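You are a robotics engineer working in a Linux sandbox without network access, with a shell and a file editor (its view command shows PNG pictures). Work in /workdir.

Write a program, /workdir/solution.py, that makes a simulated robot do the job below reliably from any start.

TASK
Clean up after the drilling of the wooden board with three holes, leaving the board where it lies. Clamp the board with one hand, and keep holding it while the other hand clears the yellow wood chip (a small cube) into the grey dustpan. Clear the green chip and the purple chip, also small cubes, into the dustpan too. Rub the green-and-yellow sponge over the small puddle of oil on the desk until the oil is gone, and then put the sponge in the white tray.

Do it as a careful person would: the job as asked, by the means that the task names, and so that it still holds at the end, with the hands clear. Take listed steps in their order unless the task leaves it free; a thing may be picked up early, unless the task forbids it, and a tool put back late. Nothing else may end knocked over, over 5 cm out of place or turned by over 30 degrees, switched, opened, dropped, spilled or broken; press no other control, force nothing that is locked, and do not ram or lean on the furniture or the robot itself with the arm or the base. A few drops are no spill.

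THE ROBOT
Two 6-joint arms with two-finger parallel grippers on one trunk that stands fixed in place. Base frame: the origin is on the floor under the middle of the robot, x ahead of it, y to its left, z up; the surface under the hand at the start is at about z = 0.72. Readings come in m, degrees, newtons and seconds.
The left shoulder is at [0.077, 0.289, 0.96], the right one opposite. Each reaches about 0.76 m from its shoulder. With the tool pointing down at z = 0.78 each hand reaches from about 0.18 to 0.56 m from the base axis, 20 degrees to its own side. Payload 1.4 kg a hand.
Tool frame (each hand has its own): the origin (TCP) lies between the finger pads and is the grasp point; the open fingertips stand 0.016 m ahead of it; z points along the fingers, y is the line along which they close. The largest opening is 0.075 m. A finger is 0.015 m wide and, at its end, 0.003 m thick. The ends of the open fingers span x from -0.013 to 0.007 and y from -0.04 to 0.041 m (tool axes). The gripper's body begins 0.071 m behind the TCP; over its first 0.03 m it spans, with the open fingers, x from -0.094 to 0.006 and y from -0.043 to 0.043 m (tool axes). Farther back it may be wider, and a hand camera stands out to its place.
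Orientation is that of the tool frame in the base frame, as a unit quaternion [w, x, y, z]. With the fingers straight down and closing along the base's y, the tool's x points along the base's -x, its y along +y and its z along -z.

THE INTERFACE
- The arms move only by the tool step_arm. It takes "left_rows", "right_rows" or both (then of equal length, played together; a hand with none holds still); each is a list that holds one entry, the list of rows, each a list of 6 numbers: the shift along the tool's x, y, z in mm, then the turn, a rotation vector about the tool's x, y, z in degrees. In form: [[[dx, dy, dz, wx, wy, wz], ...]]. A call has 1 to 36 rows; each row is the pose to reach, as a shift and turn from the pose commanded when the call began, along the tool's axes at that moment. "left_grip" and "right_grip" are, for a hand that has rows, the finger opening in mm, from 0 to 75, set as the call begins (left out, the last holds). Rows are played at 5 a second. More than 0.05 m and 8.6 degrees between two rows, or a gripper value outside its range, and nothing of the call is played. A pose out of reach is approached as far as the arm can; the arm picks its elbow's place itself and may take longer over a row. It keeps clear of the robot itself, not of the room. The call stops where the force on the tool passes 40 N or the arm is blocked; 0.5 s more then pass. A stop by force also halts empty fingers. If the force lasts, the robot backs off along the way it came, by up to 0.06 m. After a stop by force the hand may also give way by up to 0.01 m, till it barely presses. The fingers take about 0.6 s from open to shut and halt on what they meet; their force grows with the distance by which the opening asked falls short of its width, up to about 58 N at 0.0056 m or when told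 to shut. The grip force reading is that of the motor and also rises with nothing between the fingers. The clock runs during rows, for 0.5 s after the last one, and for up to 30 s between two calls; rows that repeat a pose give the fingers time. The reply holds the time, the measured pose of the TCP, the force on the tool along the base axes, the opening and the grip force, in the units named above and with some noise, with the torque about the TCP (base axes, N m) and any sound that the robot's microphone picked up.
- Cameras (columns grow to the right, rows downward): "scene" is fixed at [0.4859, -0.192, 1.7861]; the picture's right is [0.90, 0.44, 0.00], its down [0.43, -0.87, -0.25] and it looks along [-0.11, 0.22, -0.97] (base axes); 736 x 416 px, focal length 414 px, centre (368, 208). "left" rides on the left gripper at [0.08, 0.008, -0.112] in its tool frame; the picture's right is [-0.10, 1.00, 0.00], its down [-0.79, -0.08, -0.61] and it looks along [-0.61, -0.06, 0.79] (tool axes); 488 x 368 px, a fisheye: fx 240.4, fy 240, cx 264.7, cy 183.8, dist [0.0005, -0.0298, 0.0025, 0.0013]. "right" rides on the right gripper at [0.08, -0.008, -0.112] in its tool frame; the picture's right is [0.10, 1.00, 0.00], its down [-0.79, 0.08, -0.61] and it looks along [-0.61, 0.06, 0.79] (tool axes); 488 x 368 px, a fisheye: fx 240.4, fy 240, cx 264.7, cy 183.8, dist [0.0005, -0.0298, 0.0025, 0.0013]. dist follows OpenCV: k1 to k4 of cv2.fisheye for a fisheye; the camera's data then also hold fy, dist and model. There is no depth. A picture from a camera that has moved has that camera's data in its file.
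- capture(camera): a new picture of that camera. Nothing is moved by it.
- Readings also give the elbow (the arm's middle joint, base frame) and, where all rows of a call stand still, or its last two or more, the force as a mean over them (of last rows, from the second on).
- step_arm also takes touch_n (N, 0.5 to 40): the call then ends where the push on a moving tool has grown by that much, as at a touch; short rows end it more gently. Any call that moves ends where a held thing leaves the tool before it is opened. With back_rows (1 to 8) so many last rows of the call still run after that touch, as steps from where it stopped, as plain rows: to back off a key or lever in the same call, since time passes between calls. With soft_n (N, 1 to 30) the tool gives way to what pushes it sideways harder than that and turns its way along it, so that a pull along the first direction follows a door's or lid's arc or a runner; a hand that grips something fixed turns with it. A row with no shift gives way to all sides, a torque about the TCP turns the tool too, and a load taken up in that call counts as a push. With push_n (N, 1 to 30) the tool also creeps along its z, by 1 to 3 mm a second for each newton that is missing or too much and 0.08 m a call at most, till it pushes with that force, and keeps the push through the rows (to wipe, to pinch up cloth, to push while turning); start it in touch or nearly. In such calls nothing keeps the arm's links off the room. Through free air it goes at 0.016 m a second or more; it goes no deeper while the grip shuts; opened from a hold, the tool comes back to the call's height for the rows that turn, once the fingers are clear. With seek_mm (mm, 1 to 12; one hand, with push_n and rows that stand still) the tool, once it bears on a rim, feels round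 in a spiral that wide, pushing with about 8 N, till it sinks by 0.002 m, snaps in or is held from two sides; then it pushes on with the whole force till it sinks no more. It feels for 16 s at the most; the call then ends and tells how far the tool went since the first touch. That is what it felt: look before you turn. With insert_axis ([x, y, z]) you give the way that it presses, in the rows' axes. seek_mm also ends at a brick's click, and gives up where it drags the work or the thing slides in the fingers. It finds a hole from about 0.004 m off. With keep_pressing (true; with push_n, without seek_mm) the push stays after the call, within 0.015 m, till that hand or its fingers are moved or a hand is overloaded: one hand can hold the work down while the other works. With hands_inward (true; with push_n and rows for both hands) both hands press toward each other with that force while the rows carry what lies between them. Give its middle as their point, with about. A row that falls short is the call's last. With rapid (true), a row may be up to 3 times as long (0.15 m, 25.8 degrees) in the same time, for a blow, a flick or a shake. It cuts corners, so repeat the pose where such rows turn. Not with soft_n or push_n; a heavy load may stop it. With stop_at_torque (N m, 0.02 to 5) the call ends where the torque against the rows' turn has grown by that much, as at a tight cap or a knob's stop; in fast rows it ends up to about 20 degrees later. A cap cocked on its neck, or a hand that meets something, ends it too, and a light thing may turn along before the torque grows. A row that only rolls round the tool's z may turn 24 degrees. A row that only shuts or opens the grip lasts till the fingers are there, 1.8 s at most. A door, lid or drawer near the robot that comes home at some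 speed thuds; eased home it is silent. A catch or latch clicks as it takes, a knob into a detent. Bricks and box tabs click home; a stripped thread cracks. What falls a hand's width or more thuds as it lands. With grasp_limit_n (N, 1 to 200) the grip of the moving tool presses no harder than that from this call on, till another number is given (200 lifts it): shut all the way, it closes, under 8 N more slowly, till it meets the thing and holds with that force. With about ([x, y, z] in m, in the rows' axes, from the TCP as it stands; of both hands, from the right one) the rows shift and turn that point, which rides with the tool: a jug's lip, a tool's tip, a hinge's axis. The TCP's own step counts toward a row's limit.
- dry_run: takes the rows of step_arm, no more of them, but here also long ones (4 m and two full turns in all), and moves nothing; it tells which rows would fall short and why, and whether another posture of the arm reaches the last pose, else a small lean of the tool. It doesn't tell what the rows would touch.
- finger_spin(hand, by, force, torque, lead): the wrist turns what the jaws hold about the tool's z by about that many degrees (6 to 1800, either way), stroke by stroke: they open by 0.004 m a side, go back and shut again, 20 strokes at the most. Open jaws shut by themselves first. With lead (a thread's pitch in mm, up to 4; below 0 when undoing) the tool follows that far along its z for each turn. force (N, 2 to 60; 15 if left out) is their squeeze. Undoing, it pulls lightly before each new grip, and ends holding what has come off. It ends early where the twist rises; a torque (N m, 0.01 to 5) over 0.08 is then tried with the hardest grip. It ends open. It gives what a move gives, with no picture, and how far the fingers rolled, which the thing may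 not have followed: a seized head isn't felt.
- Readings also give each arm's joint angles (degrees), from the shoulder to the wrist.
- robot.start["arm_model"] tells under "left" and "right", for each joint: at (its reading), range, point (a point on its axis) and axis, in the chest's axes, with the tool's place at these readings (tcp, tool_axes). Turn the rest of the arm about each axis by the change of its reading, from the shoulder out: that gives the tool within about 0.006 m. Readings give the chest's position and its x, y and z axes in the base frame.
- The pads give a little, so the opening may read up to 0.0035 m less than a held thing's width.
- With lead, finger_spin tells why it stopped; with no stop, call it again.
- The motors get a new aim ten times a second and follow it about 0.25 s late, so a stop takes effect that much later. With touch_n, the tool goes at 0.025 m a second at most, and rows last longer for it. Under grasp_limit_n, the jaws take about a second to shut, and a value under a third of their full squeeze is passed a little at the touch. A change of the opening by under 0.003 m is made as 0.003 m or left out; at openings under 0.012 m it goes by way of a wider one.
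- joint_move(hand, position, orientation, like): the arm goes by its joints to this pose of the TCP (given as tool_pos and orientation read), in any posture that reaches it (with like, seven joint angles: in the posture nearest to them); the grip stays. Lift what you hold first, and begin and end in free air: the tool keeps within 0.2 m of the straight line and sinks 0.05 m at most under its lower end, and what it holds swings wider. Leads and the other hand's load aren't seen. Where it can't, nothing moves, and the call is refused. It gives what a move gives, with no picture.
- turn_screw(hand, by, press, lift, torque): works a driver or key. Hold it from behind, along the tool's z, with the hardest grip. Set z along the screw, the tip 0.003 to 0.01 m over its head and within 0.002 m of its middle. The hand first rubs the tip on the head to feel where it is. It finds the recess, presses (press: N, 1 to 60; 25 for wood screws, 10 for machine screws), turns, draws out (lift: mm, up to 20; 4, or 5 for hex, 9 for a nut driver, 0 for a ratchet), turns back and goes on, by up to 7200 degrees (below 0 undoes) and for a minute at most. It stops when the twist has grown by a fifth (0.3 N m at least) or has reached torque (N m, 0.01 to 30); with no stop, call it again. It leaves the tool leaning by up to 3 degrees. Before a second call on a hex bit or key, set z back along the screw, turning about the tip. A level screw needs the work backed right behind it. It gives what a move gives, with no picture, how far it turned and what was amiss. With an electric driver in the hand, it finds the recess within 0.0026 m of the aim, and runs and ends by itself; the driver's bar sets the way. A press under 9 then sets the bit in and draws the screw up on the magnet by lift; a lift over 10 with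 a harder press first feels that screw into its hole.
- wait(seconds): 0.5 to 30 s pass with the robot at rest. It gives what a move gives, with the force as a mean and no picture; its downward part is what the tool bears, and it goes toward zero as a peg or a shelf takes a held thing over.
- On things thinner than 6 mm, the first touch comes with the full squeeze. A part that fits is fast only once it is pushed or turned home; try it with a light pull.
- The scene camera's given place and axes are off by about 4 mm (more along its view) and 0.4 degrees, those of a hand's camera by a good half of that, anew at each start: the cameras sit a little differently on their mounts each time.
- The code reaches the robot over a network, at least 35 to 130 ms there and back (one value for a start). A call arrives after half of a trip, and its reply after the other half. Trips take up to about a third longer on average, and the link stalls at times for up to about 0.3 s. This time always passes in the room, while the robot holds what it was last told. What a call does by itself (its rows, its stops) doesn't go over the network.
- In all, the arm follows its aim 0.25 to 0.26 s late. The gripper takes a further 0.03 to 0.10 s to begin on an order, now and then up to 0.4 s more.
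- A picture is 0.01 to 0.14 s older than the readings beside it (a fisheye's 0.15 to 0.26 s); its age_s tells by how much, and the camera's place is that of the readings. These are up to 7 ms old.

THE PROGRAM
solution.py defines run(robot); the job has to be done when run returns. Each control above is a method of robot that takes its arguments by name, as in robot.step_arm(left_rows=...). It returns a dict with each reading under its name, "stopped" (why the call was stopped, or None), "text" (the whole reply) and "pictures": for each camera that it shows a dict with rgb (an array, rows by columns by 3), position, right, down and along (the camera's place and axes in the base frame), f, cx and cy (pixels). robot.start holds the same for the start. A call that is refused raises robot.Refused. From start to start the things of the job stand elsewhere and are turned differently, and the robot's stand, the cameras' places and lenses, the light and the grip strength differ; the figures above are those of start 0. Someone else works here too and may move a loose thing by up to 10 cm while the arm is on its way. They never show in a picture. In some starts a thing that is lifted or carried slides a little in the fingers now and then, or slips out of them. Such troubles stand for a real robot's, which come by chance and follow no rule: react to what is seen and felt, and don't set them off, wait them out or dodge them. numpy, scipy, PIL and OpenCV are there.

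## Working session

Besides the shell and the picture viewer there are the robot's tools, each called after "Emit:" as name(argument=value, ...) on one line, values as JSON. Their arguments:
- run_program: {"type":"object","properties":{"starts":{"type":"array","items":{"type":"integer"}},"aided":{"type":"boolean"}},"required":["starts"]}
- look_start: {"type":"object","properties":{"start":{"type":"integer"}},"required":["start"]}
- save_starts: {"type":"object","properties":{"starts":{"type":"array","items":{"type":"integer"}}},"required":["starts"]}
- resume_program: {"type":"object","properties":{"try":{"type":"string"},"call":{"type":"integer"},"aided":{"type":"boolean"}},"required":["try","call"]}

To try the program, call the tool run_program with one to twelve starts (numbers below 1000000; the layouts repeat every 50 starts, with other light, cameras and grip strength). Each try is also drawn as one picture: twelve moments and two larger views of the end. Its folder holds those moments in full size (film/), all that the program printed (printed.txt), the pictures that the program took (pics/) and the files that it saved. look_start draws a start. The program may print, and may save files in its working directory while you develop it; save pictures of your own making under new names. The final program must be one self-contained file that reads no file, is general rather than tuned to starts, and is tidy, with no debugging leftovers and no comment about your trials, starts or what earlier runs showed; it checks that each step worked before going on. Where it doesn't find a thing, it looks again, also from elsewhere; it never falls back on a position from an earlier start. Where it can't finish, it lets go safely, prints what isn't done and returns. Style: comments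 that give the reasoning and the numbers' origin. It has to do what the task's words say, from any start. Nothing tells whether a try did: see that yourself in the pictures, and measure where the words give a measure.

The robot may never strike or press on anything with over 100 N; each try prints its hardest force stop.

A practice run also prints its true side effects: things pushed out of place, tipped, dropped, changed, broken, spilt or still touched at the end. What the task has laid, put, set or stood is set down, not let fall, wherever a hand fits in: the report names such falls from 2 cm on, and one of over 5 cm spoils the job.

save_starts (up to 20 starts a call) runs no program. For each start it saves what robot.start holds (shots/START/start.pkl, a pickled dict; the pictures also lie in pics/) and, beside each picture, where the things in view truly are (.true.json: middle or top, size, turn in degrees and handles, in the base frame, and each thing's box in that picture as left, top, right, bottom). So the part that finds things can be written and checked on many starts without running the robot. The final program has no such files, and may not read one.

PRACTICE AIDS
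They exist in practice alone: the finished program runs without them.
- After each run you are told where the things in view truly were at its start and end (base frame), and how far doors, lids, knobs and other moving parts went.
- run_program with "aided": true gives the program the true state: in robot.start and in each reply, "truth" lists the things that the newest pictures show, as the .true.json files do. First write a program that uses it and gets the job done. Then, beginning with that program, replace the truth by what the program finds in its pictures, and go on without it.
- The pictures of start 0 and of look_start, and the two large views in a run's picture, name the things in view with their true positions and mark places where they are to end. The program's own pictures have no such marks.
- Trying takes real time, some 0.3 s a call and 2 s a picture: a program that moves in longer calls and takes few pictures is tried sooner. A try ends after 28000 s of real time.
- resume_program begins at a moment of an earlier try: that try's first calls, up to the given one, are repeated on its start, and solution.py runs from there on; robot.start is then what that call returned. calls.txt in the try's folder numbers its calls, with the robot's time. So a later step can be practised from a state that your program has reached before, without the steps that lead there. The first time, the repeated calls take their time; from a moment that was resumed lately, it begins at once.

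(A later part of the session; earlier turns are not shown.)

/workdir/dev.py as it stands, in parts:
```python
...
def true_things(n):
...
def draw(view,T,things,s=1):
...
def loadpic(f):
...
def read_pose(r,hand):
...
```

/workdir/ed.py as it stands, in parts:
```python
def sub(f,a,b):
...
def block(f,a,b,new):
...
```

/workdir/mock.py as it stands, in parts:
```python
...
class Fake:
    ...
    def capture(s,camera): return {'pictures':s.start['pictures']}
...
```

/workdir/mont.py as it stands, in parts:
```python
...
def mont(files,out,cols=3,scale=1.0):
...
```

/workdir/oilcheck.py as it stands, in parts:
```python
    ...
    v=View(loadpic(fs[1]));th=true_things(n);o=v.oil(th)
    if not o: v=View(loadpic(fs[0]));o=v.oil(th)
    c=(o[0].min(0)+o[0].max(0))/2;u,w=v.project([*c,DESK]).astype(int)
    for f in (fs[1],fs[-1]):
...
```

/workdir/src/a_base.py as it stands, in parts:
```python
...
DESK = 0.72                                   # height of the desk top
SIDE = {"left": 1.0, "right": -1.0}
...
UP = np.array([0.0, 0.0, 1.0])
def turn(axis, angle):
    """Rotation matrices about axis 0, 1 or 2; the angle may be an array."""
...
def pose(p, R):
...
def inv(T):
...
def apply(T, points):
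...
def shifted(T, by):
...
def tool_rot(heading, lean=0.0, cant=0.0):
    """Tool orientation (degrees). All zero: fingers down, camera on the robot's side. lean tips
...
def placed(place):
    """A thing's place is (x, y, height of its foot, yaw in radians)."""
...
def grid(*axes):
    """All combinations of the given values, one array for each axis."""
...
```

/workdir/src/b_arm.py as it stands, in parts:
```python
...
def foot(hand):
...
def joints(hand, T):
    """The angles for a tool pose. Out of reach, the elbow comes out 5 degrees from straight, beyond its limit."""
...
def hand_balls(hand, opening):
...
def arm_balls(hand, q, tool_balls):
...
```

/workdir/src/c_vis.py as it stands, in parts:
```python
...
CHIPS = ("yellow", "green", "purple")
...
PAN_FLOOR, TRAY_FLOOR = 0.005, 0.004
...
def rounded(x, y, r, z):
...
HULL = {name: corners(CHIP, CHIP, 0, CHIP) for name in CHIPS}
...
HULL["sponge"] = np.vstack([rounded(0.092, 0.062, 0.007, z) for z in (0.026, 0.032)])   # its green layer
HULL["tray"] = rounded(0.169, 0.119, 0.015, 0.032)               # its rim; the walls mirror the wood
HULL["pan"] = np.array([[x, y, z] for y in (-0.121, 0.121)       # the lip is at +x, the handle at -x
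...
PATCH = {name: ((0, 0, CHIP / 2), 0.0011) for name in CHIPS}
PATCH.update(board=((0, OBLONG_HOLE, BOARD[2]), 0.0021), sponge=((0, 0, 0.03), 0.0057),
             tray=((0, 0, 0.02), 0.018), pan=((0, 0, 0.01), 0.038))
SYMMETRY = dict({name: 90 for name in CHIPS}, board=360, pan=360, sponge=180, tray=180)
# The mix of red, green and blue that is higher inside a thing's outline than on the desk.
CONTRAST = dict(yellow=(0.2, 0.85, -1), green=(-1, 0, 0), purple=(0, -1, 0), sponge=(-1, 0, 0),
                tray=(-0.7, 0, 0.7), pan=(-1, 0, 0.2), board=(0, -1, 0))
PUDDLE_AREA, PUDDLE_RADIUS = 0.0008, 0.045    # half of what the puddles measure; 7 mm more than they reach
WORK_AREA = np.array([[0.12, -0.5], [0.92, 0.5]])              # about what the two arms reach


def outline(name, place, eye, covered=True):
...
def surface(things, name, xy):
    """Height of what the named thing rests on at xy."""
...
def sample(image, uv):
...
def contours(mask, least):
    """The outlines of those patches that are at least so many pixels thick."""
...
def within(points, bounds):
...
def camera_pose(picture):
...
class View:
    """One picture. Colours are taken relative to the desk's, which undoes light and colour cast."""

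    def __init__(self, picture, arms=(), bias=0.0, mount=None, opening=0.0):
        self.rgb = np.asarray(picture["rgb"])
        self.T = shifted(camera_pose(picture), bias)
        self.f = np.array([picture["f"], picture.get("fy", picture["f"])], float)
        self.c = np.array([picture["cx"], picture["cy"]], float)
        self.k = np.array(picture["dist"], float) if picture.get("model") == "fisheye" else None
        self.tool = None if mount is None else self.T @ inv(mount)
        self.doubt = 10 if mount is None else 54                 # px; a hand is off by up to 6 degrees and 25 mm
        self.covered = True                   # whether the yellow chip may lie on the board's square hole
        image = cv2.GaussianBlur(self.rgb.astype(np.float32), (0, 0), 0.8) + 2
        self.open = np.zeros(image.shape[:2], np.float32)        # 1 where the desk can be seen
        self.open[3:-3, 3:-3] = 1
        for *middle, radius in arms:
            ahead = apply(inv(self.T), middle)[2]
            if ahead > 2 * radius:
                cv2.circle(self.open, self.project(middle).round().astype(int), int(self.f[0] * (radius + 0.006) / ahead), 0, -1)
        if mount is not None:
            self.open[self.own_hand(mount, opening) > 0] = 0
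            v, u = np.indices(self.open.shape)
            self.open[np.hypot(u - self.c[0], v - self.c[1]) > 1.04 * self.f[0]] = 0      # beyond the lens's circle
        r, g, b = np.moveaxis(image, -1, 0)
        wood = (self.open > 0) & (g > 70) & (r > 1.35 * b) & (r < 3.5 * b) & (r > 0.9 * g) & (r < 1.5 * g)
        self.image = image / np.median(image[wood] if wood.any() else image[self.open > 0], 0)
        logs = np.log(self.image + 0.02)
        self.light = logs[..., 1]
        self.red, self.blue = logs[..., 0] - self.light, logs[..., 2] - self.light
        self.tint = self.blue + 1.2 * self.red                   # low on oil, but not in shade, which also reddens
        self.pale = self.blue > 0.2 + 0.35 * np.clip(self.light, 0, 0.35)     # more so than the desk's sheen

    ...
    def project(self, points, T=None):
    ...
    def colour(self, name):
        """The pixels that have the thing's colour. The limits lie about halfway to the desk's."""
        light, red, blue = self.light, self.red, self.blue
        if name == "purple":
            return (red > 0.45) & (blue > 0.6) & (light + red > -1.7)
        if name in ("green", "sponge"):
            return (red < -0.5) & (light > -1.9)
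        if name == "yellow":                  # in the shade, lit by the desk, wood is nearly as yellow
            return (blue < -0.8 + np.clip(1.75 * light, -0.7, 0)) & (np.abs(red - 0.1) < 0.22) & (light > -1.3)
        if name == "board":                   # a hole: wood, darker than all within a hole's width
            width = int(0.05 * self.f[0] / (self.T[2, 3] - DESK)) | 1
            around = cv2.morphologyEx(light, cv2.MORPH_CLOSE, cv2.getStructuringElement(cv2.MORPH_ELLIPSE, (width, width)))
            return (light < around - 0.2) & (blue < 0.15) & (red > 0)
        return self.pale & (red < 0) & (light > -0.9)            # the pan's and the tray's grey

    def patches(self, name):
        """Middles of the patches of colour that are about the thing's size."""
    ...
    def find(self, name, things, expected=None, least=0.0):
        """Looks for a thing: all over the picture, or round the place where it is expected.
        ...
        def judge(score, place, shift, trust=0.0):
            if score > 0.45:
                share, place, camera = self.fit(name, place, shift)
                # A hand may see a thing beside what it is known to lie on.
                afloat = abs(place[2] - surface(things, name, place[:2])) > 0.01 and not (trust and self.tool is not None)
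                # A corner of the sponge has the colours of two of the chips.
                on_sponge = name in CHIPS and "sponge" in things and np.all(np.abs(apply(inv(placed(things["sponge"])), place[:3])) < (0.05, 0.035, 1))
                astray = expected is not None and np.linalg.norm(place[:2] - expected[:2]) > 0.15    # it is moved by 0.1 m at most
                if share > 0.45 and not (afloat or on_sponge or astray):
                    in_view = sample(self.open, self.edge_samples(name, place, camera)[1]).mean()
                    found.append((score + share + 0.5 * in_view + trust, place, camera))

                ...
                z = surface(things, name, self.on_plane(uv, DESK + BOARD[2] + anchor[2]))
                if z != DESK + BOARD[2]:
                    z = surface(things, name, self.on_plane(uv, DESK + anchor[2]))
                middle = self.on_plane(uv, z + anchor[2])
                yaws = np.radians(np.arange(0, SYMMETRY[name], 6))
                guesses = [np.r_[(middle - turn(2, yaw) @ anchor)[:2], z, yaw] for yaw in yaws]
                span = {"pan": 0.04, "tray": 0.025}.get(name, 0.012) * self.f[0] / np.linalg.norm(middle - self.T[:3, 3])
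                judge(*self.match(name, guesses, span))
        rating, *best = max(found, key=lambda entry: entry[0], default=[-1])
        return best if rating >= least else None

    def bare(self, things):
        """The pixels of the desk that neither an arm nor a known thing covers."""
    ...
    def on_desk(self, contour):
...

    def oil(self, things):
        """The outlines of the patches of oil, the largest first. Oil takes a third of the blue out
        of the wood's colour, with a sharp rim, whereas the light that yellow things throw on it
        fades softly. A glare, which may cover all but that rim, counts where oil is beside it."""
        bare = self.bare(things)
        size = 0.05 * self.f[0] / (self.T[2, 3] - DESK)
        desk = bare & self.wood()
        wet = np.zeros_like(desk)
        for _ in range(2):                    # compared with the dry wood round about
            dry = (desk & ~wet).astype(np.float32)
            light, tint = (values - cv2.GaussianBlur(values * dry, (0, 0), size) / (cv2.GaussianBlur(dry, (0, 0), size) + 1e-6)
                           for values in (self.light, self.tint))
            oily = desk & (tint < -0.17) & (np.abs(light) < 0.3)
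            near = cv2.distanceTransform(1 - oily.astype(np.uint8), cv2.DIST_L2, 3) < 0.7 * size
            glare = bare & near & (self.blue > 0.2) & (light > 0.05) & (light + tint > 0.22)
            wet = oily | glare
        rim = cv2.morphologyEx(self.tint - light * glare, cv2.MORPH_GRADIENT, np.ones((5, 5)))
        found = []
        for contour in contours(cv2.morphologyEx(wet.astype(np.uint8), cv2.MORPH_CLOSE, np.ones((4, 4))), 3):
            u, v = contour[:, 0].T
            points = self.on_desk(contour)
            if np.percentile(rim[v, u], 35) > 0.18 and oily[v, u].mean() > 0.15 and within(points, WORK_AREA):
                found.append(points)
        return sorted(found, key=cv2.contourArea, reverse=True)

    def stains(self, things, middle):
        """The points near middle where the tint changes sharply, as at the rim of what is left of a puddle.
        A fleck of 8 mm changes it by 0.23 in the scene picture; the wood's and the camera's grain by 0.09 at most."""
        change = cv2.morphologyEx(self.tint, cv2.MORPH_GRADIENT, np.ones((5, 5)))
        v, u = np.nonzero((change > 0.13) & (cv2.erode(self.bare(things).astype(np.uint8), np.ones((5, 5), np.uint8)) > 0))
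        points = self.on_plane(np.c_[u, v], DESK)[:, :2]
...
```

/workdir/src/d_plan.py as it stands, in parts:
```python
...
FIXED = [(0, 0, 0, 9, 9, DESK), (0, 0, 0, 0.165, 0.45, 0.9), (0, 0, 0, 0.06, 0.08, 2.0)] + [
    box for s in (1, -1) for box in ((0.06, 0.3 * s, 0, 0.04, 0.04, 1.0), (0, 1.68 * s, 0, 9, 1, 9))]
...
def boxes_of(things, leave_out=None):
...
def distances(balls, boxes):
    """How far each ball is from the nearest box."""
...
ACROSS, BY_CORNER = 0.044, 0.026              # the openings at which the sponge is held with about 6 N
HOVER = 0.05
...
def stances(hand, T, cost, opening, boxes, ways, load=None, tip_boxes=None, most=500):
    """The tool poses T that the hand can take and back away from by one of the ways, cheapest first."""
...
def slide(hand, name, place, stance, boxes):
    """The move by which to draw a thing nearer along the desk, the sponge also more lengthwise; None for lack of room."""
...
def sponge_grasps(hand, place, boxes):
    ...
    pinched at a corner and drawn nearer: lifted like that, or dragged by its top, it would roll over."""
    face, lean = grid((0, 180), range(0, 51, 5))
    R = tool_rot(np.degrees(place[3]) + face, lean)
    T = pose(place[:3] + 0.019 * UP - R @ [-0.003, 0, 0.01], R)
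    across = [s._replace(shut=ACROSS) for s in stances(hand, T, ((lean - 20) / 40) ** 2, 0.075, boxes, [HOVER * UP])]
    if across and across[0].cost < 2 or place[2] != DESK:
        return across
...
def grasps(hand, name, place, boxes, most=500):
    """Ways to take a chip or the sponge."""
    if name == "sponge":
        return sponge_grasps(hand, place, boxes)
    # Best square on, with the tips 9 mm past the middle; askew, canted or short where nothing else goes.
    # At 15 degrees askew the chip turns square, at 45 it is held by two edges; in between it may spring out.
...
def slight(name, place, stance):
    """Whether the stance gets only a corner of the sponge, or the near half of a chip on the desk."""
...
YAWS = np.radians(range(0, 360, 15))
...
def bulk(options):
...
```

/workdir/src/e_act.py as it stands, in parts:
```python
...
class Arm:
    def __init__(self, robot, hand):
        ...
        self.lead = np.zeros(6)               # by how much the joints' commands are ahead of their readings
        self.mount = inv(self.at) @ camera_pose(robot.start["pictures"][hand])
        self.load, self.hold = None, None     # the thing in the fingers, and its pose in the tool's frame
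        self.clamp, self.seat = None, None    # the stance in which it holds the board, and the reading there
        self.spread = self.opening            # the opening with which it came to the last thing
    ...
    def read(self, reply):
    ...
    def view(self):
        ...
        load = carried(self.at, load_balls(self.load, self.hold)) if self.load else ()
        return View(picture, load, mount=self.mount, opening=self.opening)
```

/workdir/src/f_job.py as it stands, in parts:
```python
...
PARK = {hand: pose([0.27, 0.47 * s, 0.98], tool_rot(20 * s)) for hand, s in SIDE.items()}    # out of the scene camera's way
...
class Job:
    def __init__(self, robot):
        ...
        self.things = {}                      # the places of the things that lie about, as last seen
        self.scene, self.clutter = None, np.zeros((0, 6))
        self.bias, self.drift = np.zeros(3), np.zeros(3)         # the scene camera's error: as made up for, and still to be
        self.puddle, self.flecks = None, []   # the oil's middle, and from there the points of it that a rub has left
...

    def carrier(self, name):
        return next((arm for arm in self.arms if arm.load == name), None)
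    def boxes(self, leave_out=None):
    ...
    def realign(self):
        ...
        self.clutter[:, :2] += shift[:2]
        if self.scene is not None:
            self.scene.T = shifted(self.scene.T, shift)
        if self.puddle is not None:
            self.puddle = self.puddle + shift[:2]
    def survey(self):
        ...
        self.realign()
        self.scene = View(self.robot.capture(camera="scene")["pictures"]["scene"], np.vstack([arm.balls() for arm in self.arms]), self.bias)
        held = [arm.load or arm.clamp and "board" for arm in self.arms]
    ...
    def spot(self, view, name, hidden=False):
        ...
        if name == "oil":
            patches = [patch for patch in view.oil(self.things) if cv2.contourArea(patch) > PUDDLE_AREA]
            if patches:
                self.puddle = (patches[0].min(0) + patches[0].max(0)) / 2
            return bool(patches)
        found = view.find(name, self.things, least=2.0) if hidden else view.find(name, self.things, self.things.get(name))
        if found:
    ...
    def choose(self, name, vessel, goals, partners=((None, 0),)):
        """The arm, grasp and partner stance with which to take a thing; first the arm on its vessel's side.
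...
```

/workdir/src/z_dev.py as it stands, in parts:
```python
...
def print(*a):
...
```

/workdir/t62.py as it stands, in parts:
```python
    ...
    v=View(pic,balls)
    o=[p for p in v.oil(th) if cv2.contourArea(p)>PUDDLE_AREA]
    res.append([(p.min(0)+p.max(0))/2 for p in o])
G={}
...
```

```bash
cd /workdir && export OMP_NUM_THREADS=1 OPENBLAS_NUM_THREADS=1 && cat ed.py && python - <<'E'
from ed import *
sub('c','def __init__(self, picture, arms=(), bias=0.0, mount=None, opening=0.0):','def __init__(self, picture, arms=(), bias=0.0, mount=None, opening=0.0, desk=None):')
block('c','        r, g, b = np.moveaxis(image, -1, 0)\n','        logs = np.log(self.image + 0.02)\n','''        if desk is None:                      # a camera's first picture shows more wood on the desk than anything else
            uv = self.project(grid(np.arange(0.3, 0.9, 0.02), np.arange(-0.3, 0.4, 0.02), [DESK]).T)
            colours = sample(image, uv)[sample(self.open, uv) == 1]
            desk = np.median(colours[colours[:, 1] > 0.6 * np.percentile(colours[:, 1], 75)], 0)
        r, g, b = np.moveaxis(image / desk, -1, 0)
        wood = (self.open > 0) & (g > 0.5) & (r > 0.68 * b) & (r < 1.75 * b) & (r > 0.78 * g) & (r < 1.26 * g)
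        self.desk = np.median(image[wood], 0) if wood.any() else desk
        self.image = image / self.desk
''')
E
sed -n '/^class View/,/def correct/p' src/c_vis.py | tail -22
```

```text
def sub(f,a,b):
    f='/workdir/src/'+{'a':'a_base','b':'b_arm','c':'c_vis','d':'d_plan','e':'e_act','f':'f_job'}[f]+'.py'
    s=open(f).read(); assert s.count(a)==1,(f,a,s.count(a)); open(f,'w').write(s.replace(a,b))
def block(f,a,b,new):
    f='/workdir/src/'+{'a':'a_base','b':'b_arm','c':'c_vis','d':'d_plan','e':'e_act','f':'f_job'}[f]+'.py'
    s=open(f).read(); assert s.count(a)==1,(a,s.count(a)); i=s.index(a); j=s.index(b,i+1) if b else len(s); open(f,'w').write(s[:i]+new+s[j:])
            ahead = apply(inv(self.T), middle)[2]
            if ahead > 2 * radius:
                cv2.circle(self.open, self.project(middle).round().astype(int), int(self.f[0] * (radius + 0.006) / ahead), 0, -1)
        if mount is not None:
            self.open[self.own_hand(mount, opening) > 0] = 0
            v, u = np.indices(self.open.shape)
            self.open[np.hypot(u - self.c[0], v - self.c[1]) > 1.04 * self.f[0]] = 0      # beyond the lens's circle
        if desk is None:                      # a camera's first picture shows more wood on the desk than anything else
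            uv = self.project(grid(np.arange(0.3, 0.9, 0.02), np.arange(-0.3, 0.4, 0.02), [DESK]).T)
            colours = sample(image, uv)[sample(self.open, uv) == 1]
            desk = np.median(colours[colours[:, 1] > 0.6 * np.percentile(colours[:, 1], 75)], 0)
        r, g, b = np.moveaxis(image / desk, -1, 0)
        wood = (self.open > 0) & (g > 0.5) & (r > 0.68 * b) & (r < 1.75 * b) & (r > 0.78 * g) & (r < 1.26 * g)
        self.desk = np.median(image[wood], 0) if wood.any() else desk
        self.image = image / self.desk
        logs = np.log(self.image + 0.02)
        self.light = logs[..., 1]
        self.red, self.blue = logs[..., 0] - self.light, logs[..., 2] - self.light
        self.tint = self.blue + 1.2 * self.red                   # low on oil, but not in shade, which also reddens
        self.pale = self.blue > 0.2 + 0.35 * np.clip(self.light, 0, 0.35)     # more so than the desk's sheen

    def correct(self, shift, swing):
```

```bash
cd /workdir && export OMP_NUM_THREADS=1 OPENBLAS_NUM_THREADS=1 && cat > t66.py <<'E'
import sys,os
for f in ('a_base','b_arm','c_vis','d_plan','e_act','f_job'): exec(open(f'src/{f}.py').read())
exec(open('dev.py').read())
from multiprocessing import Pool
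S=pickle.load(open('oilset.pkl','rb'));G=pickle.load(open('oiltruth.pkl','rb'))
def oil(self,things):
    bare=self.bare(things)
    size=0.05*self.f[0]/(self.T[2,3]-DESK)
    desk=bare&(np.abs(self.red-0.05)<0.28)&(self.blue>-0.9)&(self.blue<0.6)&(self.light>-1)
    wet=np.zeros_like(desk)
    for _ in range(2):
        dry=(desk&~wet).astype(np.float32)
        light,tint=(values-cv2.GaussianBlur(values*dry,(0,0),size)/(cv2.GaussianBlur(dry,(0,0),size)+1e-6) for values in (self.light,self.tint))
        oily=desk&(tint<-0.15)&(np.abs(light)<0.3)
        glare=bare&(light>0.05)&(light+tint>0.2)&(self.blue>0.1)
        wet=oily|glare
    low=cv2.erode(self.tint,np.ones((5,5)))
    edge=cv2.morphologyEx(self.tint+np.maximum(light,0)*glare,cv2.MORPH_GRADIENT,np.ones((5,5)))
    out=[]
    for contour in contours(cv2.morphologyEx(wet.astype(np.uint8),cv2.MORPH_CLOSE,np.ones((5,5))),3):
        P=self.on_desk(contour);area=cv2.contourArea(P)
        if not(0.0004<area<0.008 and within(P,WORK_AREA)): continue
        c=contour[:,0].astype(np.float32);m=c.mean(0);o=c+(c-m)/np.linalg.norm(c-m,axis=1,keepdims=True).clip(1e-3)*5
        u,v=contour[:,0].T
        dryout=sample((desk&~wet&(np.abs(light)<0.25)).astype(np.float32),o)>0.99
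        step=sample(self.tint,o)-low[v,u]
        (x,y),wh,_=cv2.minAreaRect(P)
        out.append((x,y,area*1e4,area/cv2.contourArea(cv2.convexHull(P)),min(wh)/max(wh),dryout.mean(),(dryout&(step>0.08)&(edge[v,u]>0.15)).mean(),np.median(step),np.percentile(edge[v,u],35)))
    return out
def one(s):
    tag,n,pic,balls,th=s;v=View(pic,balls);g=G[n%50]
    vis=sample(v.open,v.project(np.c_[g+0.04*turn(2,YAWS)[:,:2,0],0*YAWS+DESK])).mean()
    return tag,vis,[(np.linalg.norm(np.array(c[:2])-g)<0.035,*c) for c in oil(v,th)]
R=Pool(2).map(one,S)
Tr=[];Fa=[]
for tag,vis,cs in R:
    t=[c for c in cs if c[0]]
    if vis>0.95:
        if not t: print('miss',tag)
        else: Tr.append((tag,max(t,key=lambda c:c[3])[1:]))
    Fa+=[(tag,c[1:]) for c in cs if not c[0]]
print(len(Tr),len(Fa));print(np.percentile([t[1] for t in Tr],[0,2,50,100],axis=0))
for t in sorted(Tr,key=lambda t:t[1][6])[:8]: print('T',t[0][:22],np.array(t[1]))
for t in sorted(Fa,key=lambda t:-t[1][6])[:10]: print('F',t[0][:22],np.array(t[1]))
E
time python t66.py
```

```text
miss shots/1064
192 234
[[ 0.28  -0.146 12.278  0.716  0.443  0.674  0.365  0.143  0.121]
 [ 0.293 -0.139 13.085  0.891  0.67   0.95   0.651  0.183  0.274]
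 [ 0.35  -0.081 16.085  0.948  0.763  1.     1.     0.372  0.364]
 [ 0.419 -0.01  38.066  0.982  0.999  1.     1.     0.557  0.544]]
T shots/1093 [ 0.409 -0.041 38.066  0.764  0.443  0.87   0.365  0.143  0.121]
T shots/1001 [ 0.338 -0.042 13.619  0.939  0.8    0.824  0.549  0.256  0.299]
T shots/1077 [ 0.419 -0.01  22.712  0.716  0.446  0.674  0.565  0.556  0.134]
T runs/031_start425/pics [ 0.395 -0.129 15.853  0.915  0.913  1.     0.631  0.208  0.258]
T shots/1066 [ 0.347 -0.03  17.692  0.911  0.918  1.     0.656  0.173  0.418]
T runs/029_start331/pics [ 0.405 -0.083 12.98   0.951  0.786  1.     0.672  0.219  0.274]
T runs/022_start30/pics/ [ 0.4   -0.07  13.108  0.974  0.796  1.     0.75   0.185  0.417]
T runs/033_start450/pics [ 0.353 -0.093 12.573  0.95   0.91   1.     0.776  0.172  0.467]
F shots/1007 [0.489 0.264 4.852 0.892 0.908 0.895 0.474 0.188 0.084]
F shots/1065 [ 0.511 -0.285 22.342  0.357  0.502  0.583  0.447  0.194  0.176]
F shots/1049 [ 0.481 -0.385  4.568  0.816  0.319  0.625  0.406  0.156  0.173]
F shots/1059 [ 0.54  -0.28  38.848  0.625  0.739  0.703  0.386  0.177  0.153]
F shots/1079 [0.467 0.087 7.74  0.635 0.308 0.508 0.377 0.173 0.163]
F runs/030_start348/pics [ 0.532  0.456 15.508  0.526  0.157  0.41   0.368  0.183  0.192]
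F shots/41 [ 0.557 -0.252 24.054  0.464  0.632  0.65   0.358  0.193  0.16 ]
F shots/1064 [0.438 0.011 6.634 0.806 0.266 0.34  0.34  0.276 0.241]
F shots/1005 [ 0.476 -0.31  13.441  0.671  0.244  0.413  0.337  0.19   0.192]
F shots/1000 [ 0.573 -0.325 27.122  0.526  0.466  0.528  0.331  0.202  0.168]
real	0m12.565s
user	0m22.978s
sys	0m0.619s
```

```bash
cd /workdir && export OMP_NUM_THREADS=1 OPENBLAS_NUM_THREADS=1 && python - <<'E'
from ed import *
block('c','    def oil(self, things):','    def stains(self','''    def oil(self, things):
        """The middle of the puddle, or None. Oil takes a third of the blue out of the wood's colour,
        and a glare may cover all of it but a thin rim. Shade and the light thrown by yellow things
        look much the same, but only oil has a sharp rim with dry wood round most of it."""
        bare = self.bare(things)
        size = 0.05 * self.f[0] / (self.T[2, 3] - DESK)
        desk = bare & (np.abs(self.red - 0.05) < 0.28) & (self.blue > -0.9) & (self.blue < 0.6) & (self.light > -1)
        wet = np.zeros_like(desk)
        for _ in range(2):                    # compared with the dry wood round about
            dry = (desk & ~wet).astype(np.float32)
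            light, tint = (values - cv2.GaussianBlur(values * dry, (0, 0), size) / (cv2.GaussianBlur(dry, (0, 0), size) + 1e-6)
                           for values in (self.light, self.tint))
            glare = bare & (light > 0.05) & (light + tint > 0.2) & (self.blue > 0.1)
            wet = glare | desk & (tint < -0.15) & (np.abs(light) < 0.3)
        dry = (desk & ~wet & (np.abs(light) < 0.25)).astype(np.float32)
        deepest = cv2.erode(self.tint, WINDOW)
        sharp = cv2.morphologyEx(self.tint + light * glare, cv2.MORPH_GRADIENT, WINDOW) > 0.15
        best = (0.5, None)                    # the share of the outline that is such a rim
        for contour in contours(cv2.morphologyEx(wet.astype(np.uint8), cv2.MORPH_CLOSE, WINDOW), 3):
            points = self.on_desk(contour)
            if PUDDLE_AREA / 2 < cv2.contourArea(points) < 3 * PUDDLE_AREA and within(points, WORK_AREA):
                (u, v), outward = contour[:, 0].T, contour[:, 0] - contour.mean(0)
                outside = contour[:, 0] + 5 * outward / np.linalg.norm(outward, axis=1, keepdims=True)
                rim = sharp[v, u] & (sample(dry, outside) == 1) & (sample(self.tint, outside) > deepest[v, u] + 0.08)
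                if rim.mean() > best[0]:
                    best = (rim.mean(), (points[rim].min(0) + points[rim].max(0)) / 2)
        return best[1]

''')
sub('c','PUDDLE_AREA, PUDDLE_RADIUS = 0.0008, 0.045    # half of what the puddles measure; 7 mm more than they reach','PUDDLE_AREA, PUDDLE_RADIUS = 0.0016, 0.045    # what a puddle measures; 7 mm more than it reaches')
sub('c','WORK_AREA = np.array([[0.12, -0.5], [0.92, 0.5]])              # about what the two arms reach\n','WORK_AREA = np.array([[0.12, -0.5], [0.92, 0.5]])              # about what the two arms reach\nWINDOW = np.ones((5, 5), np.uint8)            # the pixels over which a sharp edge is blurred\n')
sub('c','change = cv2.morphologyEx(self.tint, cv2.MORPH_GRADIENT, np.ones((5, 5)))','change = cv2.morphologyEx(self.tint, cv2.MORPH_GRADIENT, WINDOW)')
sub('c','cv2.erode(self.bare(things).astype(np.uint8), np.ones((5, 5), np.uint8))','cv2.erode(self.bare(things).astype(np.uint8), WINDOW)')
sub('f','''            patches = [patch for patch in view.oil(self.things) if cv2.contourArea(patch) > PUDDLE_AREA]
            if patches:
                self.puddle = (patches[0].min(0) + patches[0].max(0)) / 2
            return bool(patches)
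''','''            self.puddle = view.oil(self.things)
            return self.puddle is not None
''')
# desk colour priors
sub('e','''        self.mount = inv(self.at) @ camera_pose(robot.start["pictures"][hand])
''','''        self.mount = inv(self.at) @ camera_pose(robot.start["pictures"][hand])
        self.desk = View(robot.start["pictures"][hand], mount=self.mount, opening=self.opening).desk      # its colour to this camera
''')
sub('e','return View(picture, load, mount=self.mount, opening=self.opening)','return View(picture, load, mount=self.mount, opening=self.opening, desk=self.desk)')
sub('f','''        self.scene, self.clutter = None, np.zeros((0, 6))
''','''        self.scene = View(robot.start["pictures"]["scene"], self.bulk())
        self.clutter = np.zeros((0, 6))       # boxes round what else lies on the desk
''')
sub('f','''    def carrier(self, name):''','''    def bulk(self):
        return np.vstack([arm.balls() for arm in self.arms])

    def carrier(self, name):''')
sub('f','''        if self.scene is not None:
            self.scene.T = shifted(self.scene.T, shift)
''','''        self.scene.T = shifted(self.scene.T, shift)
''')
sub('f','''View(self.robot.capture(camera="scene")["pictures"]["scene"], np.vstack([arm.balls() for arm in self.arms]), self.bias)''','''View(self.robot.capture(camera="scene")["pictures"]["scene"], self.bulk(), self.bias, desk=self.scene.desk)''')
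E
sed -i 's/    def bulk(self):/    def balls(self):/; s/self\.bulk()/self.balls()/' src/f_job.py
sed -i 's/    o=\[p for p in v.oil(th) if cv2.contourArea(p)>PUDDLE_AREA\]/    o=v.oil(th)/; s/    res.append(\[(p.min(0)+p.max(0))\/2 for p in o\])/    res.append([] if o is None else [o])/; s/pickle.dump(G.*//' t62.py
sed -i 's/    if not o: v=View(loadpic(fs\[0\]));o=v.oil(th)/    if o is None: o=pickle.load(open("oiltruth.pkl","rb"))[n%50];print("oil unseen",n)/; s/c=(o\[0\].min(0)+o\[0\].max(0))\/2;/c=o;/' oilcheck.py
python t61.py | grep -c . ; python t62.py
cat > t67.py <<'E'
import sys,os
for f in ('a_base','b_arm','c_vis','d_plan','e_act','f_job'): exec(open(f'src/{f}.py').read())
exec(open('dev.py').read())
from multiprocessing import Pool
G=pickle.load(open('oiltruth.pkl','rb'))
def one(n):
    s=pickle.load(open(f'shots/{n}/start.pkl','rb'));th=true_things(n);out=[]
    for cam in ('scene','left','right'):
        pic=s['pictures'][cam]
        if cam=='scene':
            balls=np.vstack([arm_balls(h,joints(h,read_pose(s,h)),hand_balls(h,0.075)) for h in SIDE]);v=View(pic,balls)
        else:
            v=View(pic,mount=inv(read_pose(s,cam))@camera_pose(pic),opening=0.075)
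        xy=grid(np.arange(0.3,0.7,0.01),np.arange(-0.3,0.4,0.01)).T
        P=np.c_[xy,np.full(len(xy),DESK)]
        ok=distances(np.c_[P,0*P[:,0]],boxes_of(th))>0.03
        at=(P-[*th['pan'][:2],DESK]);ok&=np.linalg.norm(at,axis=1)>0.17
        uv=v.project(P[ok]);uv=uv[sample(v.open,uv)>0.99]
        rel=np.median(sample(v.image.astype(np.float32),uv),0);g=G[n%50]
        vis=sample(v.open,v.project(np.c_[g+0.04*turn(2,YAWS)[:,:2,0],0*YAWS+DESK])).mean()
        o=v.oil(th) if cam!='scene' else g
        out.append((n,cam=='scene',np.log(rel[0]/rel[1]),np.log(rel[2]/rel[1]),np.log(rel[1]),vis,-1 if o is None else np.linalg.norm(o-g)))
    return out
A=np.array(sum(Pool(2).map(one,sorted(map(int,os.listdir('shots')))),[]))
print(np.percentile(A[:,2:5],[0,1,50,99,100],axis=0))
H=A[A[:,1]==0];print('hand views',len(H),'visible',(H[:,5]>0.95).sum(),'missed',((H[:,5]>0.95)&(H[:,6]<0)).sum(),'wrong',H[H[:,6]>0.05][:,[0,6]])
E
python t67.py
```

```text
22
[ 0.287 -0.136] [ 0.399 -0.024]
shots/1064 vis 1.00 [] [ 0.347 -0.078]
shots/1093 vis 1.00 [] [ 0.398 -0.078]
shots/1055 vis 1.00 [] [ 0.349 -0.078]
202
[[-0.031 -0.143 -0.104]
 [-0.025 -0.13  -0.077]
 [-0.003 -0.007  0.021]
 [ 0.034  0.08   0.125]
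 [ 0.063  0.1    0.143]]
hand views 300 visible 248 missed 0 wrong [[1072.       0.064]]
```

```bash
cd /workdir && export OMP_NUM_THREADS=1 OPENBLAS_NUM_THREADS=1 && sed -i 's/(r > 0.68 \* b) & (r < 1.75 \* b)/(r > 0.8 * b) \& (r < 1.75 * b)/' src/c_vis.py && python t67.py && python - <<'E'
import sys
for f in ('a_base','b_arm','c_vis','d_plan','e_act','f_job'): exec(open(f'src/{f}.py').read())
exec(open('dev.py').read())
S=pickle.load(open('oilset.pkl','rb'));ims=[]
for tag,n,pic,balls,th in S:
    if n in (1064,1055,1093):
        v=View(pic,balls);im=draw(v,v.T,th);im[~v.bare(th)]//=2;ims.append(im)
mont(ims,'v/m.png',3,0.66)
E
```

```text
[[-0.033 -0.089 -0.108]
 [-0.025 -0.061 -0.081]
 [-0.006  0.001  0.017]
 [ 0.006  0.08   0.094]
 [ 0.01   0.1    0.111]]
hand views 300 visible 248 missed 0 wrong [[1072.       0.064]]
```

View /workdir/v/m.png

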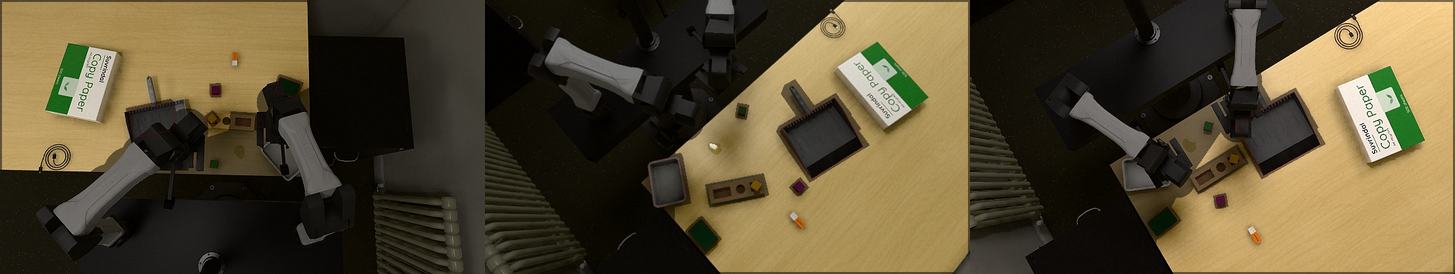

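```bash
cd /workdir && cat mock.py
```

```text
"""Kinematic dry run of the job's logic on the saved layouts."""
import sys,os,io
for f in ('a_base','b_arm','c_vis','d_plan','e_act','f_job'): exec(open(f'src/{f}.py').read())
exec(open('dev.py').read())
def _desc(T):
    R = T[:3, :3]; y = R[:, 1]; h = np.degrees(np.arctan2(-y[0], y[1])); M = turn(2, -np.radians(h)) @ R
    return "h%+.0f l%.0f" % (h, np.degrees(np.arctan2(M[0, 2], -M[2, 2]))) + (" c%.0f" % np.degrees(np.arcsin(y[2])) if abs(y[2]) > .05 else "")
class Fake:
    class Refused(Exception): pass
    def __init__(s,n):
        s.start=pickle.load(open(f'shots/{n}/start.pkl','rb'));s.T={h:read_pose(s.start,h) for h in SIDE};s.A=dict(s.T);s.o={h:.075 for h in SIDE};s.g={h:0 for h in SIDE};s.t=0;s.calls=0
    def reply(s):
        r={'stopped':None}
        for h in SIDE:
            x,y,z,w=Rotation.from_matrix(s.T[h][:3,:3]).as_quat();r.update({h+'_tool_pos':s.T[h][:3,3],h+'_orientation':[w,x,y,z],h+'_opening':s.o[h],h+'_finger_force':s.g[h]})
        return r
    def wait(s,seconds): return s.reply()
    def capture(s,camera): return {'pictures':s.start['pictures']}
    def step_arm(s,**k):
        s.calls+=1
        if k.get('keep_pressing'): s.notes.append('PRESS')
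        for h in SIDE:
            if h+'_rows' in k:
                rows=np.array(k[h+'_rows'][0]);P=s.A[h]@pose(rows[:,:3]/1000,Rotation.from_rotvec(np.radians(rows[:,3:])).as_matrix());s.t+=len(P)/5+.5
                for A,B in zip([s.A[h]]+list(P),P):
                    d,a=apart(A,B)
                    if d>.05 or a>8.6: raise s.Refused(f'row {d} {a}')
                if slack(joints(h,P)).min()<-2: s.notes.append(f'reach{slack(joints(h,P)).min():.0f}')
                q=joints(h,s.T[h])
                for B,a in zip(P,joints(h,P)): d=friction(h,B);q=np.clip(q,a-d,a+d)
                s.A[h]=P[-1]
                if sys._getframe(3).f_code.co_name=='bear_down': s.notes.append('PRESS')
                elif rows.any(): s.T[h]=frames(h,q)[3]
                if h+'_grip' in k:
                    g=k[h+'_grip']/1000;s.o[h]=g if g or k.get('grasp_limit_n',200)>100 else s.width;s.g[h]=10 if k.get('grasp_limit_n',200)<100 else 0
        return s.reply()
class MJob(Job):
    def spot(s,view,name,hidden=False):
        if name=='oil':
            if not Job.spot(s,view,name): s.puddle=apply(placed(s.truth["tray"]*[1,1,1,0]),[0,.2,0])[:2]
            return True
        if name not in s.things: s.things[name]=s.truth[name]
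        return True
    def survey(s):
        out=Job.survey(s)
        if not hasattr(s,'first'):
            s.first=View(s.robot.start['pictures']['scene'],s.b0);th=dict(s.things)
            for k in th:
                f=s.first.find(k,th,th[k])
                if f: th[k]=f[0]
            s.cl=s.first.clutter(th);s.cl=s.cl[np.linalg.norm(s.cl[:,:2]-s.truth['tray'][:2],axis=1)>.08];s.puddle=None;keep=s.things;s.things=th;s.spot(s.first,'oil');s.things=keep
        s.scene,s.clutter=s.first,s.cl
        if CLEAN: s.scene.bare=lambda th,v=s.scene:View.bare(v,th)
        return out
    def sight(s,arm,name,stance,again=False,needed=True):
        s.robot.width=stance.shut or .03
        return stance.T
    def draw_near(s,arm,name,st):
        p=s.things[name];m=slide(arm.hand,name,p,st,s.boxes(name));o=Job.draw_near(s,arm,name,st)
        if o:
            T=m@placed(p);s.truth[name]=np.r_[T[:2,3],DESK,np.arctan2(T[1,0],T[0,0])];s.robot.notes.append(f"DRAW {1000*np.linalg.norm(T[:2,3]-p[:2]):.0f} {np.degrees(np.arctan2(m[1,0],m[0,0])):.0f}")
        return o
    def put(s,arm,spots):
        nm=arm.load;Job.put(s,arm,spots)
        if s.things[nm][2]==DESK: s.robot.notes.append(f"@{s.things[nm][:2].round(2)}")
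    def oil_left(s,arm,stance):
        Job.oil_left(s,arm,stance)
        if s.rubs==1: s.robot.notes.append(f"look{arm.at[:3,3].round(2)}")
        return np.zeros((0,2))
    def plan(s,arm,name,goals,partners=None):
        t=time.time();o=Job.plan(s,arm,name,goals,partners)
        if partners is not None or name!='yellow': s.robot.notes.append(f"{arm.hand[0]}:{name[:3]} {o[0]:.1f}"+(f" {_desc(o[1].T)} s{1000*spare(joints(arm.hand,o[1].T)):.0f}" if o[0]>3 and o[1] else '')+(f" gap{1000*gaps(o[1].balls[None],o[2].balls[None])[0,0]:.0f} [{_desc(o[2].T)}]" if partners and o[1] else '')+(f' {time.time()-t:.0f}s' if time.time()-t>8 else ''))
        return o
CLEAN=False
_route=route
def route(*a):
    t=time.time();o=_route(*a)
    if len(a)==7 and (o is None or time.time()-t>3): r.notes.append(f"route{a[6][0]}{'!' if o is None else ''} {time.time()-t:.0f}s")
    return o
if __name__=='__main__':
  _p=print
  for n in [int(a) for a in sys.argv[1:]] or range(50):
    r=Fake(n);r.notes=[];j=MJob(r);j.truth=true_things(n);j.b0=np.vstack([a.balls() for a in j.arms]);t=time.time()
    print=lambda *a:r.notes.append(' '.join(map(str,a))[:70])
    j.run()
    _p(n,' | '.join(r.notes).replace('The job is done.','ok'),j.set_down or '',f'{time.time()-t:.0f}s',flush=True)
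```

```bash
cd /workdir && export OMP_NUM_THREADS=1 OPENBLAS_NUM_THREADS=1 && cat > t68.py <<'E'
"""Monte Carlo: can the sponge be had from where it was moved or dropped?"""
import sys
exec(open('mock.py').read().split("if __name__")[0])
from multiprocessing import Pool
G=pickle.load(open('oiltruth.pkl','rb'))
K=int(sys.argv[1])
def one(n):
    global r
    r=Fake(n);r.notes=[];j=Job(r);th=true_things(n);rng=np.random.default_rng(n)
    for k in CHIPS: th.pop(k)
    for a in j.arms: a.at=PARK[a.hand]
    j.puddle=G[n];out=[];home=th['sponge']
    for kind in ['moved','dropped']*K:
        for _ in range(1000):
            if kind=='moved':
                a=rng.random()*6.283;p=home+np.r_[rng.uniform(.03,.1)*np.array([np.cos(a),np.sin(a)]),0,rng.normal()*.2]
            else:
                A=[home[:2],th['tray'][:2],G[n]+[0.1,0.1]][rng.integers(3)];xy=G[n]+(A-G[n])*rng.random()+rng.normal(size=2)*.03;p=np.r_[xy,DESK,rng.random()*3.14]
            pts=apply(placed(p),grid(np.linspace(-.045,.045,10),np.linspace(-.03,.03,7),[0.005]).T)
            if distances(np.c_[pts,0*pts[:,0]],boxes_of(th,'sponge')).min()>(0.015 if kind=='moved' else 0.002) and surface(th,'sponge',p[:2])==DESK and pts[:,0].min()>0.23 and pts[:,1].min()>-0.39: break
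        j.things=dict(th,sponge=p);res='loop';p0=p
        for rnd in range(4):
            try: arm,pick,_=j.choose('sponge','tray',j.sponge_spots)
            except Setback:
                g=[len(grasps(h,'sponge',j.things['sponge'],j.boxes('sponge'))) for h in ('right','left')]
                res='nograsp' if not any(g) else 'leftonly' if not g[0] else 'noplace';break
            if not slight('sponge',j.things['sponge'],pick): res='ok' if pick.cost<3 else 'tight';res+=str(rnd)*(rnd>0);break
            T=slide(arm.hand,'sponge',j.things['sponge'],pick,j.boxes('sponge'))@placed(j.things['sponge'])
            j.things['sponge']=np.r_[T[:2,3],DESK,np.arctan2(T[1,0],T[0,0])]
        out.append((kind,res,n,p0))
    return out
R=sum(Pool(2).map(one,range(50)),[])
pickle.dump(R,open('v/mc.pkl','wb'))
for kind in ('moved','dropped'): print(kind,sorted(collections.Counter(x[1] for x in R if x[0]==kind).items()))
ims=[]
for kind,res,n,p in [x for x in R if x[1][:2] not in ('ok','ti')][:24]:
    im=np.full((220,250,3),255,np.uint8);th=true_things(n);th['sponge']=p
    for k in CHIPS: th.pop(k)
    px=lambda q:np.int32(np.c_[(0.22-q[:,1])*380,(0.7-q[:,0])*380])
    for x,y,yaw,a,b,top in boxes_of(th): cv2.polylines(im,[px(np.array([[a,b],[-a,b],[-a,-b],[a,-b]])@turn(2,yaw)[:2,:2].T+[x,y])],True,(0,150,0) if a==.045 else (0,0,0))
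    cv2.circle(im,px(G[n][None])[0],8,(200,150,0));cv2.circle(im,px(foot('right')[None])[0]-[0,30],3,(255,0,0),-1);cv2.putText(im,f'{n} {kind} {res}',(2,12),0,.45,(255,0,0));ims.append(im)
if ims: mont(ims,'v/m.png',6,1)
E
time python t68.py 4
```

```text
moved [('ok', 176), ('ok1', 21), ('ok2', 2), ('tight', 1)]
dropped [('ok', 189), ('ok1', 7), ('tight', 4)]
real	0m20.295s
user	0m35.426s
sys	0m0.538s
```

View /workdir/v/m.png

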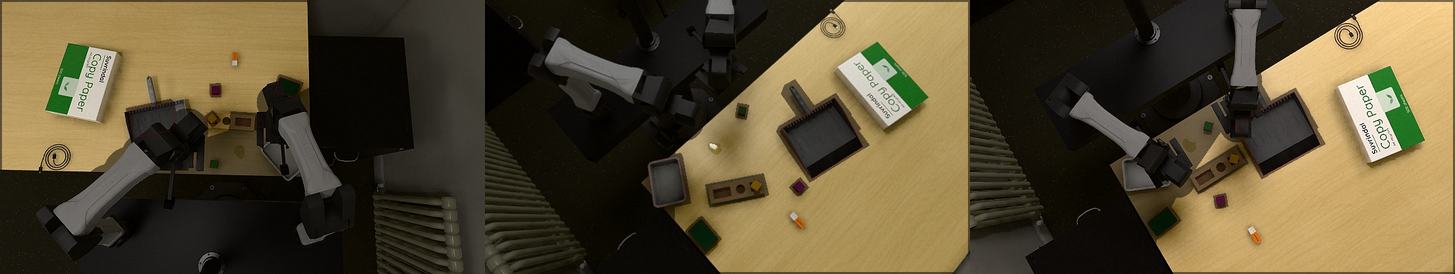

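```bash
cd /workdir && export OMP_NUM_THREADS=1 OPENBLAS_NUM_THREADS=1 && python t68.py 20 && python - <<'E'
from ed import *
sub('d','''    face, lean = grid((0, 180), range(0, 51, 5))
    R = tool_rot(np.degrees(place[3]) + face, lean)
    T = pose(place[:3] + 0.019 * UP - R @ [-0.003, 0, 0.01], R)
    across = [s._replace(shut=ACROSS) for s in stances(hand, T, ((lean - 20) / 40) ** 2, 0.075, boxes, [HOVER * UP])]
''','''    face, lean, x, y = grid((0, 180), range(0, 51, 5), (0, -0.012, 0.012, -0.024, 0.024), (0, -0.004, 0.004))    # off its middle for room
    R = tool_rot(np.degrees(place[3]) + face, lean)
    T = pose(apply(placed(place), np.c_[x, y, 0 * x + 0.019]) - R @ [-0.003, 0, 0.01], R)
    cost = ((lean - 20) / 40) ** 2 + np.abs(x) / 0.008 + np.abs(y) / 0.002
    across = [s._replace(shut=ACROSS) for s in stances(hand, T, cost, 0.075, boxes, [HOVER * UP])]
''')
E
python t68.py 20; cat > t69.py <<'E'
import sys
for f in ('a_base','b_arm','c_vis','d_plan'): exec(open(f'src/{f}.py').read())
th={k:np.array([x,y,DESK,np.radians(a)]) for k,x,y,a in (('board',.55,-.156,144),('tray',.312,-.286,71),('sponge',.426,-.207,104))}
g=grasps('right','sponge',th['sponge'],FIXED+boxes_of(th,'sponge'));print(len(g),[(round(s.cost,1),apply(inv(placed(th['sponge'])),s.T[:3,3]).round(3)) for s in g[:3]])
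for y in (0,.004,.008,.012):
    th['sponge']=np.r_[apply(placed(th['tray']),[0,y,TRAY_FLOOR]),th['tray'][3]];g=grasps('right','sponge',th['sponge'],FIXED+boxes_of(th,'sponge'));print(y,len(g),g and g[0].cost)
E
python t69.py
```

```text
moved [('nograsp', 6), ('ok', 880), ('ok1', 103), ('ok2', 8), ('tight', 3)]
dropped [('nograsp', 7), ('noplace', 1), ('ok', 942), ('ok1', 37), ('ok2', 2), ('tight', 11)]
moved [('nograsp', 2), ('ok', 880), ('ok1', 102), ('ok2', 8), ('tight', 7), ('tight1', 1)]
dropped [('ok', 952), ('ok1', 27), ('ok2', 1), ('tight', 19), ('tight1', 1)]
92 [(np.float64(2.3), array([0.02 , 0.   , 0.025])), (np.float64(2.5), array([0.021, 0.   , 0.025])), (np.float64(2.6), array([0.02 , 0.   , 0.026]))]
0 157 1.150042270718984
0.004 114 3.150042270718984
0.008 42 5.523233808497958
0.012 0 []
```

```bash
cd /workdir && export OMP_NUM_THREADS=1 OPENBLAS_NUM_THREADS=1 && ls runs/033_start454/pics/*png | sed 's/.*\///' | tr '\n' ' ' | cut -c300-900; cat > t70.py <<'E'
import sys
for f in ('a_base','b_arm','c_vis','d_plan'): exec(open(f'src/{f}.py').read())
exec(open('dev.py').read())
v=View(loadpic('runs/033_start454/pics/219_scene.png'))
for nm,(u,w) in (('foam',(353,192)),('chip',(469,186))): print(nm,[round(float(np.median(a[w-4:w+5,u-4:u+5])),2) for a in (v.light,v.red,v.blue)])
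E
python t70.py; sed -n 163,176p runs/033_start454/log.txt | cut -c1-150
```

```text
_left.png 116_left.png 125_left.png 127_scene.png 129_right.png 133_scene.png 136_right.png 140_right.png 163_scene.png 164_scene.png 166_left.png 169_scene.png 171_scene.png 173_scene.png 175_scene.png 177_scene.png 179_scene.png 181_scene.png 183_scene.png 185_scene.png 187_scene.png 189_scene.png 191_scene.png 193_scene.png 195_scene.png 197_scene.png 199_scene.png 201_scene.png 203_scene.png 205_scene.png 207_scene.png 209_scene.png 211_scene.png 213_scene.png 215_scene.png 217_scene.png 219_scene.png 
foam [0.12, -0.02, -0.41]
chip [0.15, 0.08, -1.57]
## TROUBLE slip sponge [0.381 0.071 0.824]
  [133] 247.3 r n3 at [0.397 0.112 0.818] e [-1.   0.2  0.8] 0.2 F [-4. -7. -1.] o 43.9 g 0.0  
## Setback: the right hand has lost the sponge
  [136] 256.8 r n35 at [ 0.271 -0.47   0.978] e [ 1.3  0.  -1.8] 0.2 F [ 2. -1. -1.] o 43.9 g 0.1  
  [137] capture scene
survey boa(0.480 0.057 0.720 279) pan(0.546 0.322 0.720 179) tra(0.284 -0.215 0.720 84) yel(0.546 0.324 0.725 3) gre(0.549 0.385 0.725 91) pur(0.550 0
  [138] capture scene
survey boa(0.480 0.057 0.720 279) pan(0.546 0.322 0.720 179) tra(0.284 -0.215 0.720 84) yel(0.546 0.324 0.725 0) gre(0.549 0.385 0.725 91) pur(0.550 0
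  [139] 261.6 l n18 at [0.3   0.1   0.879] e [-0.1 -0.3 -1.1] 0.7 F [1. 0. 2.] o 50.3 g 0.1  
  [140] capture left
  [141] 266.2 l n18 at [0.27  0.47  0.981] e [-0.2 -0.2  0.8] 0.5 F [-3. -3. -4.] o 50.3 g 0.1  
plan right sponge inf 0.0s None None
plan left sponge inf 0.0s None None
## Setback: no hand has a way to take the sponge to the tray
```

```bash
cd /workdir && export OMP_NUM_THREADS=1 OPENBLAS_NUM_THREADS=1 && python - <<'E'
from ed import *
sub('c','''HULL["tray"] = rounded(''','''HULL["foam"] = np.vstack([rounded(0.09, 0.06, 0.007, z) for z in (0.006, 0.032)])       # its yellow layer, if it lies upside down
HULL["tray"] = rounded(''')
sub('c','''sponge=((0, 0, 0.03), 0.0057),
             tray=''','''sponge=((0, 0, 0.03), 0.0057), foam=((0, 0, 0.025), 0.0065),
             tray=''')
sub('c','sponge=180, tray=180)','sponge=180, foam=180, tray=180)')
sub('c','''sponge=(-1, 0, 0),
''','''sponge=(-1, 0, 0), foam=(0, 1, -1),
''')
sub('c','''        if name == "board":                   # a hole:''','''        if name == "foam":
            return (self.tint < -0.25) & (np.abs(red) < 0.25) & (light > -0.8)
        if name == "board":                   # a hole:''')
sub('c','''                # A corner of the sponge has the colours of two of the chips.
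                on_sponge = name in CHIPS and "sponge" in things and np.all(np.abs(apply(inv(placed(things["sponge"])), place[:3])) < (0.05, 0.035, 1))
''','''                # A corner of the sponge has the colours of two of the chips: neither may lie where the other is known to.
                pairs = [(things[other], place) if name in CHIPS else (place, things[other])
                         for other in ALIKE.get(name, ()) if other in things]
                mixed_up = any(np.all(np.abs(apply(inv(placed(sponge)), chip[:3])) < (0.05, 0.035, 1)) for sponge, chip in pairs)
''')
sub('c','not (afloat or on_sponge or astray)','not (afloat or mixed_up or astray)')
sub('c','''        rating, *best = max(found, key=lambda entry: entry[0], default=[-1])
''','''        rating, *best = max(found, key=lambda entry: entry[0], default=[-1])
        if name == "sponge" and not found:
            return self.find("foam", things, expected, least=1.9)
''')
sub('c','''PUDDLE_AREA, PUDDLE_RADIUS =''','''ALIKE = dict(yellow=["sponge"], green=["sponge"], sponge=["green"], foam=["yellow"])
PUDDLE_AREA, PUDDLE_RADIUS =''')
sub('d','''    if name == "sponge":
        return hold
    up, middle''','''    if name == "sponge":
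        return shifted(hold, [0, -hold[1, 3], 0])
    up, middle''')
E
cat > t70.py <<'E'
import sys
for f in ('a_base','b_arm','c_vis','d_plan'): exec(open(f'src/{f}.py').read())
exec(open('dev.py').read())
s=pickle.load(open('shots/4/start.pkl','rb'));M=inv(read_pose(s,'left'))@camera_pose(s['pictures']['left'])
th=true_things(4);th.pop('sponge');th['green']=np.array([.549,.385,.725,0]);ims=[]
for f,k in (('219_scene',{}),('166_left',dict(mount=M,opening=.05))):
    v=View(loadpic(f'runs/033_start454/pics/{f}.png'),**k);o=v.find('sponge',th);print(o and o[0],[bool(v.find('foam',th,least=l)) for l in (2,2.1,2.2,2.3,2.4)])
    ims.append(draw(v,o[1],{'foam':o[0]}) if o else v.rgb)
mont(ims,'v/m.png',2,1)
S=pickle.load(open('oilset.pkl','rb'));n=0
for tag,_,pic,balls,t in S[::2]:
    o=View(pic,balls).find('foam',{k:p for k,p in t.items() if k!='sponge'},least=1.7)
    if o: print('false foam',tag,o[0])
E
python t70.py
```

```text
[0.316 0.129 0.72  0.949] [True, True, True, False, False]
None [False, False, False, False, False]
```

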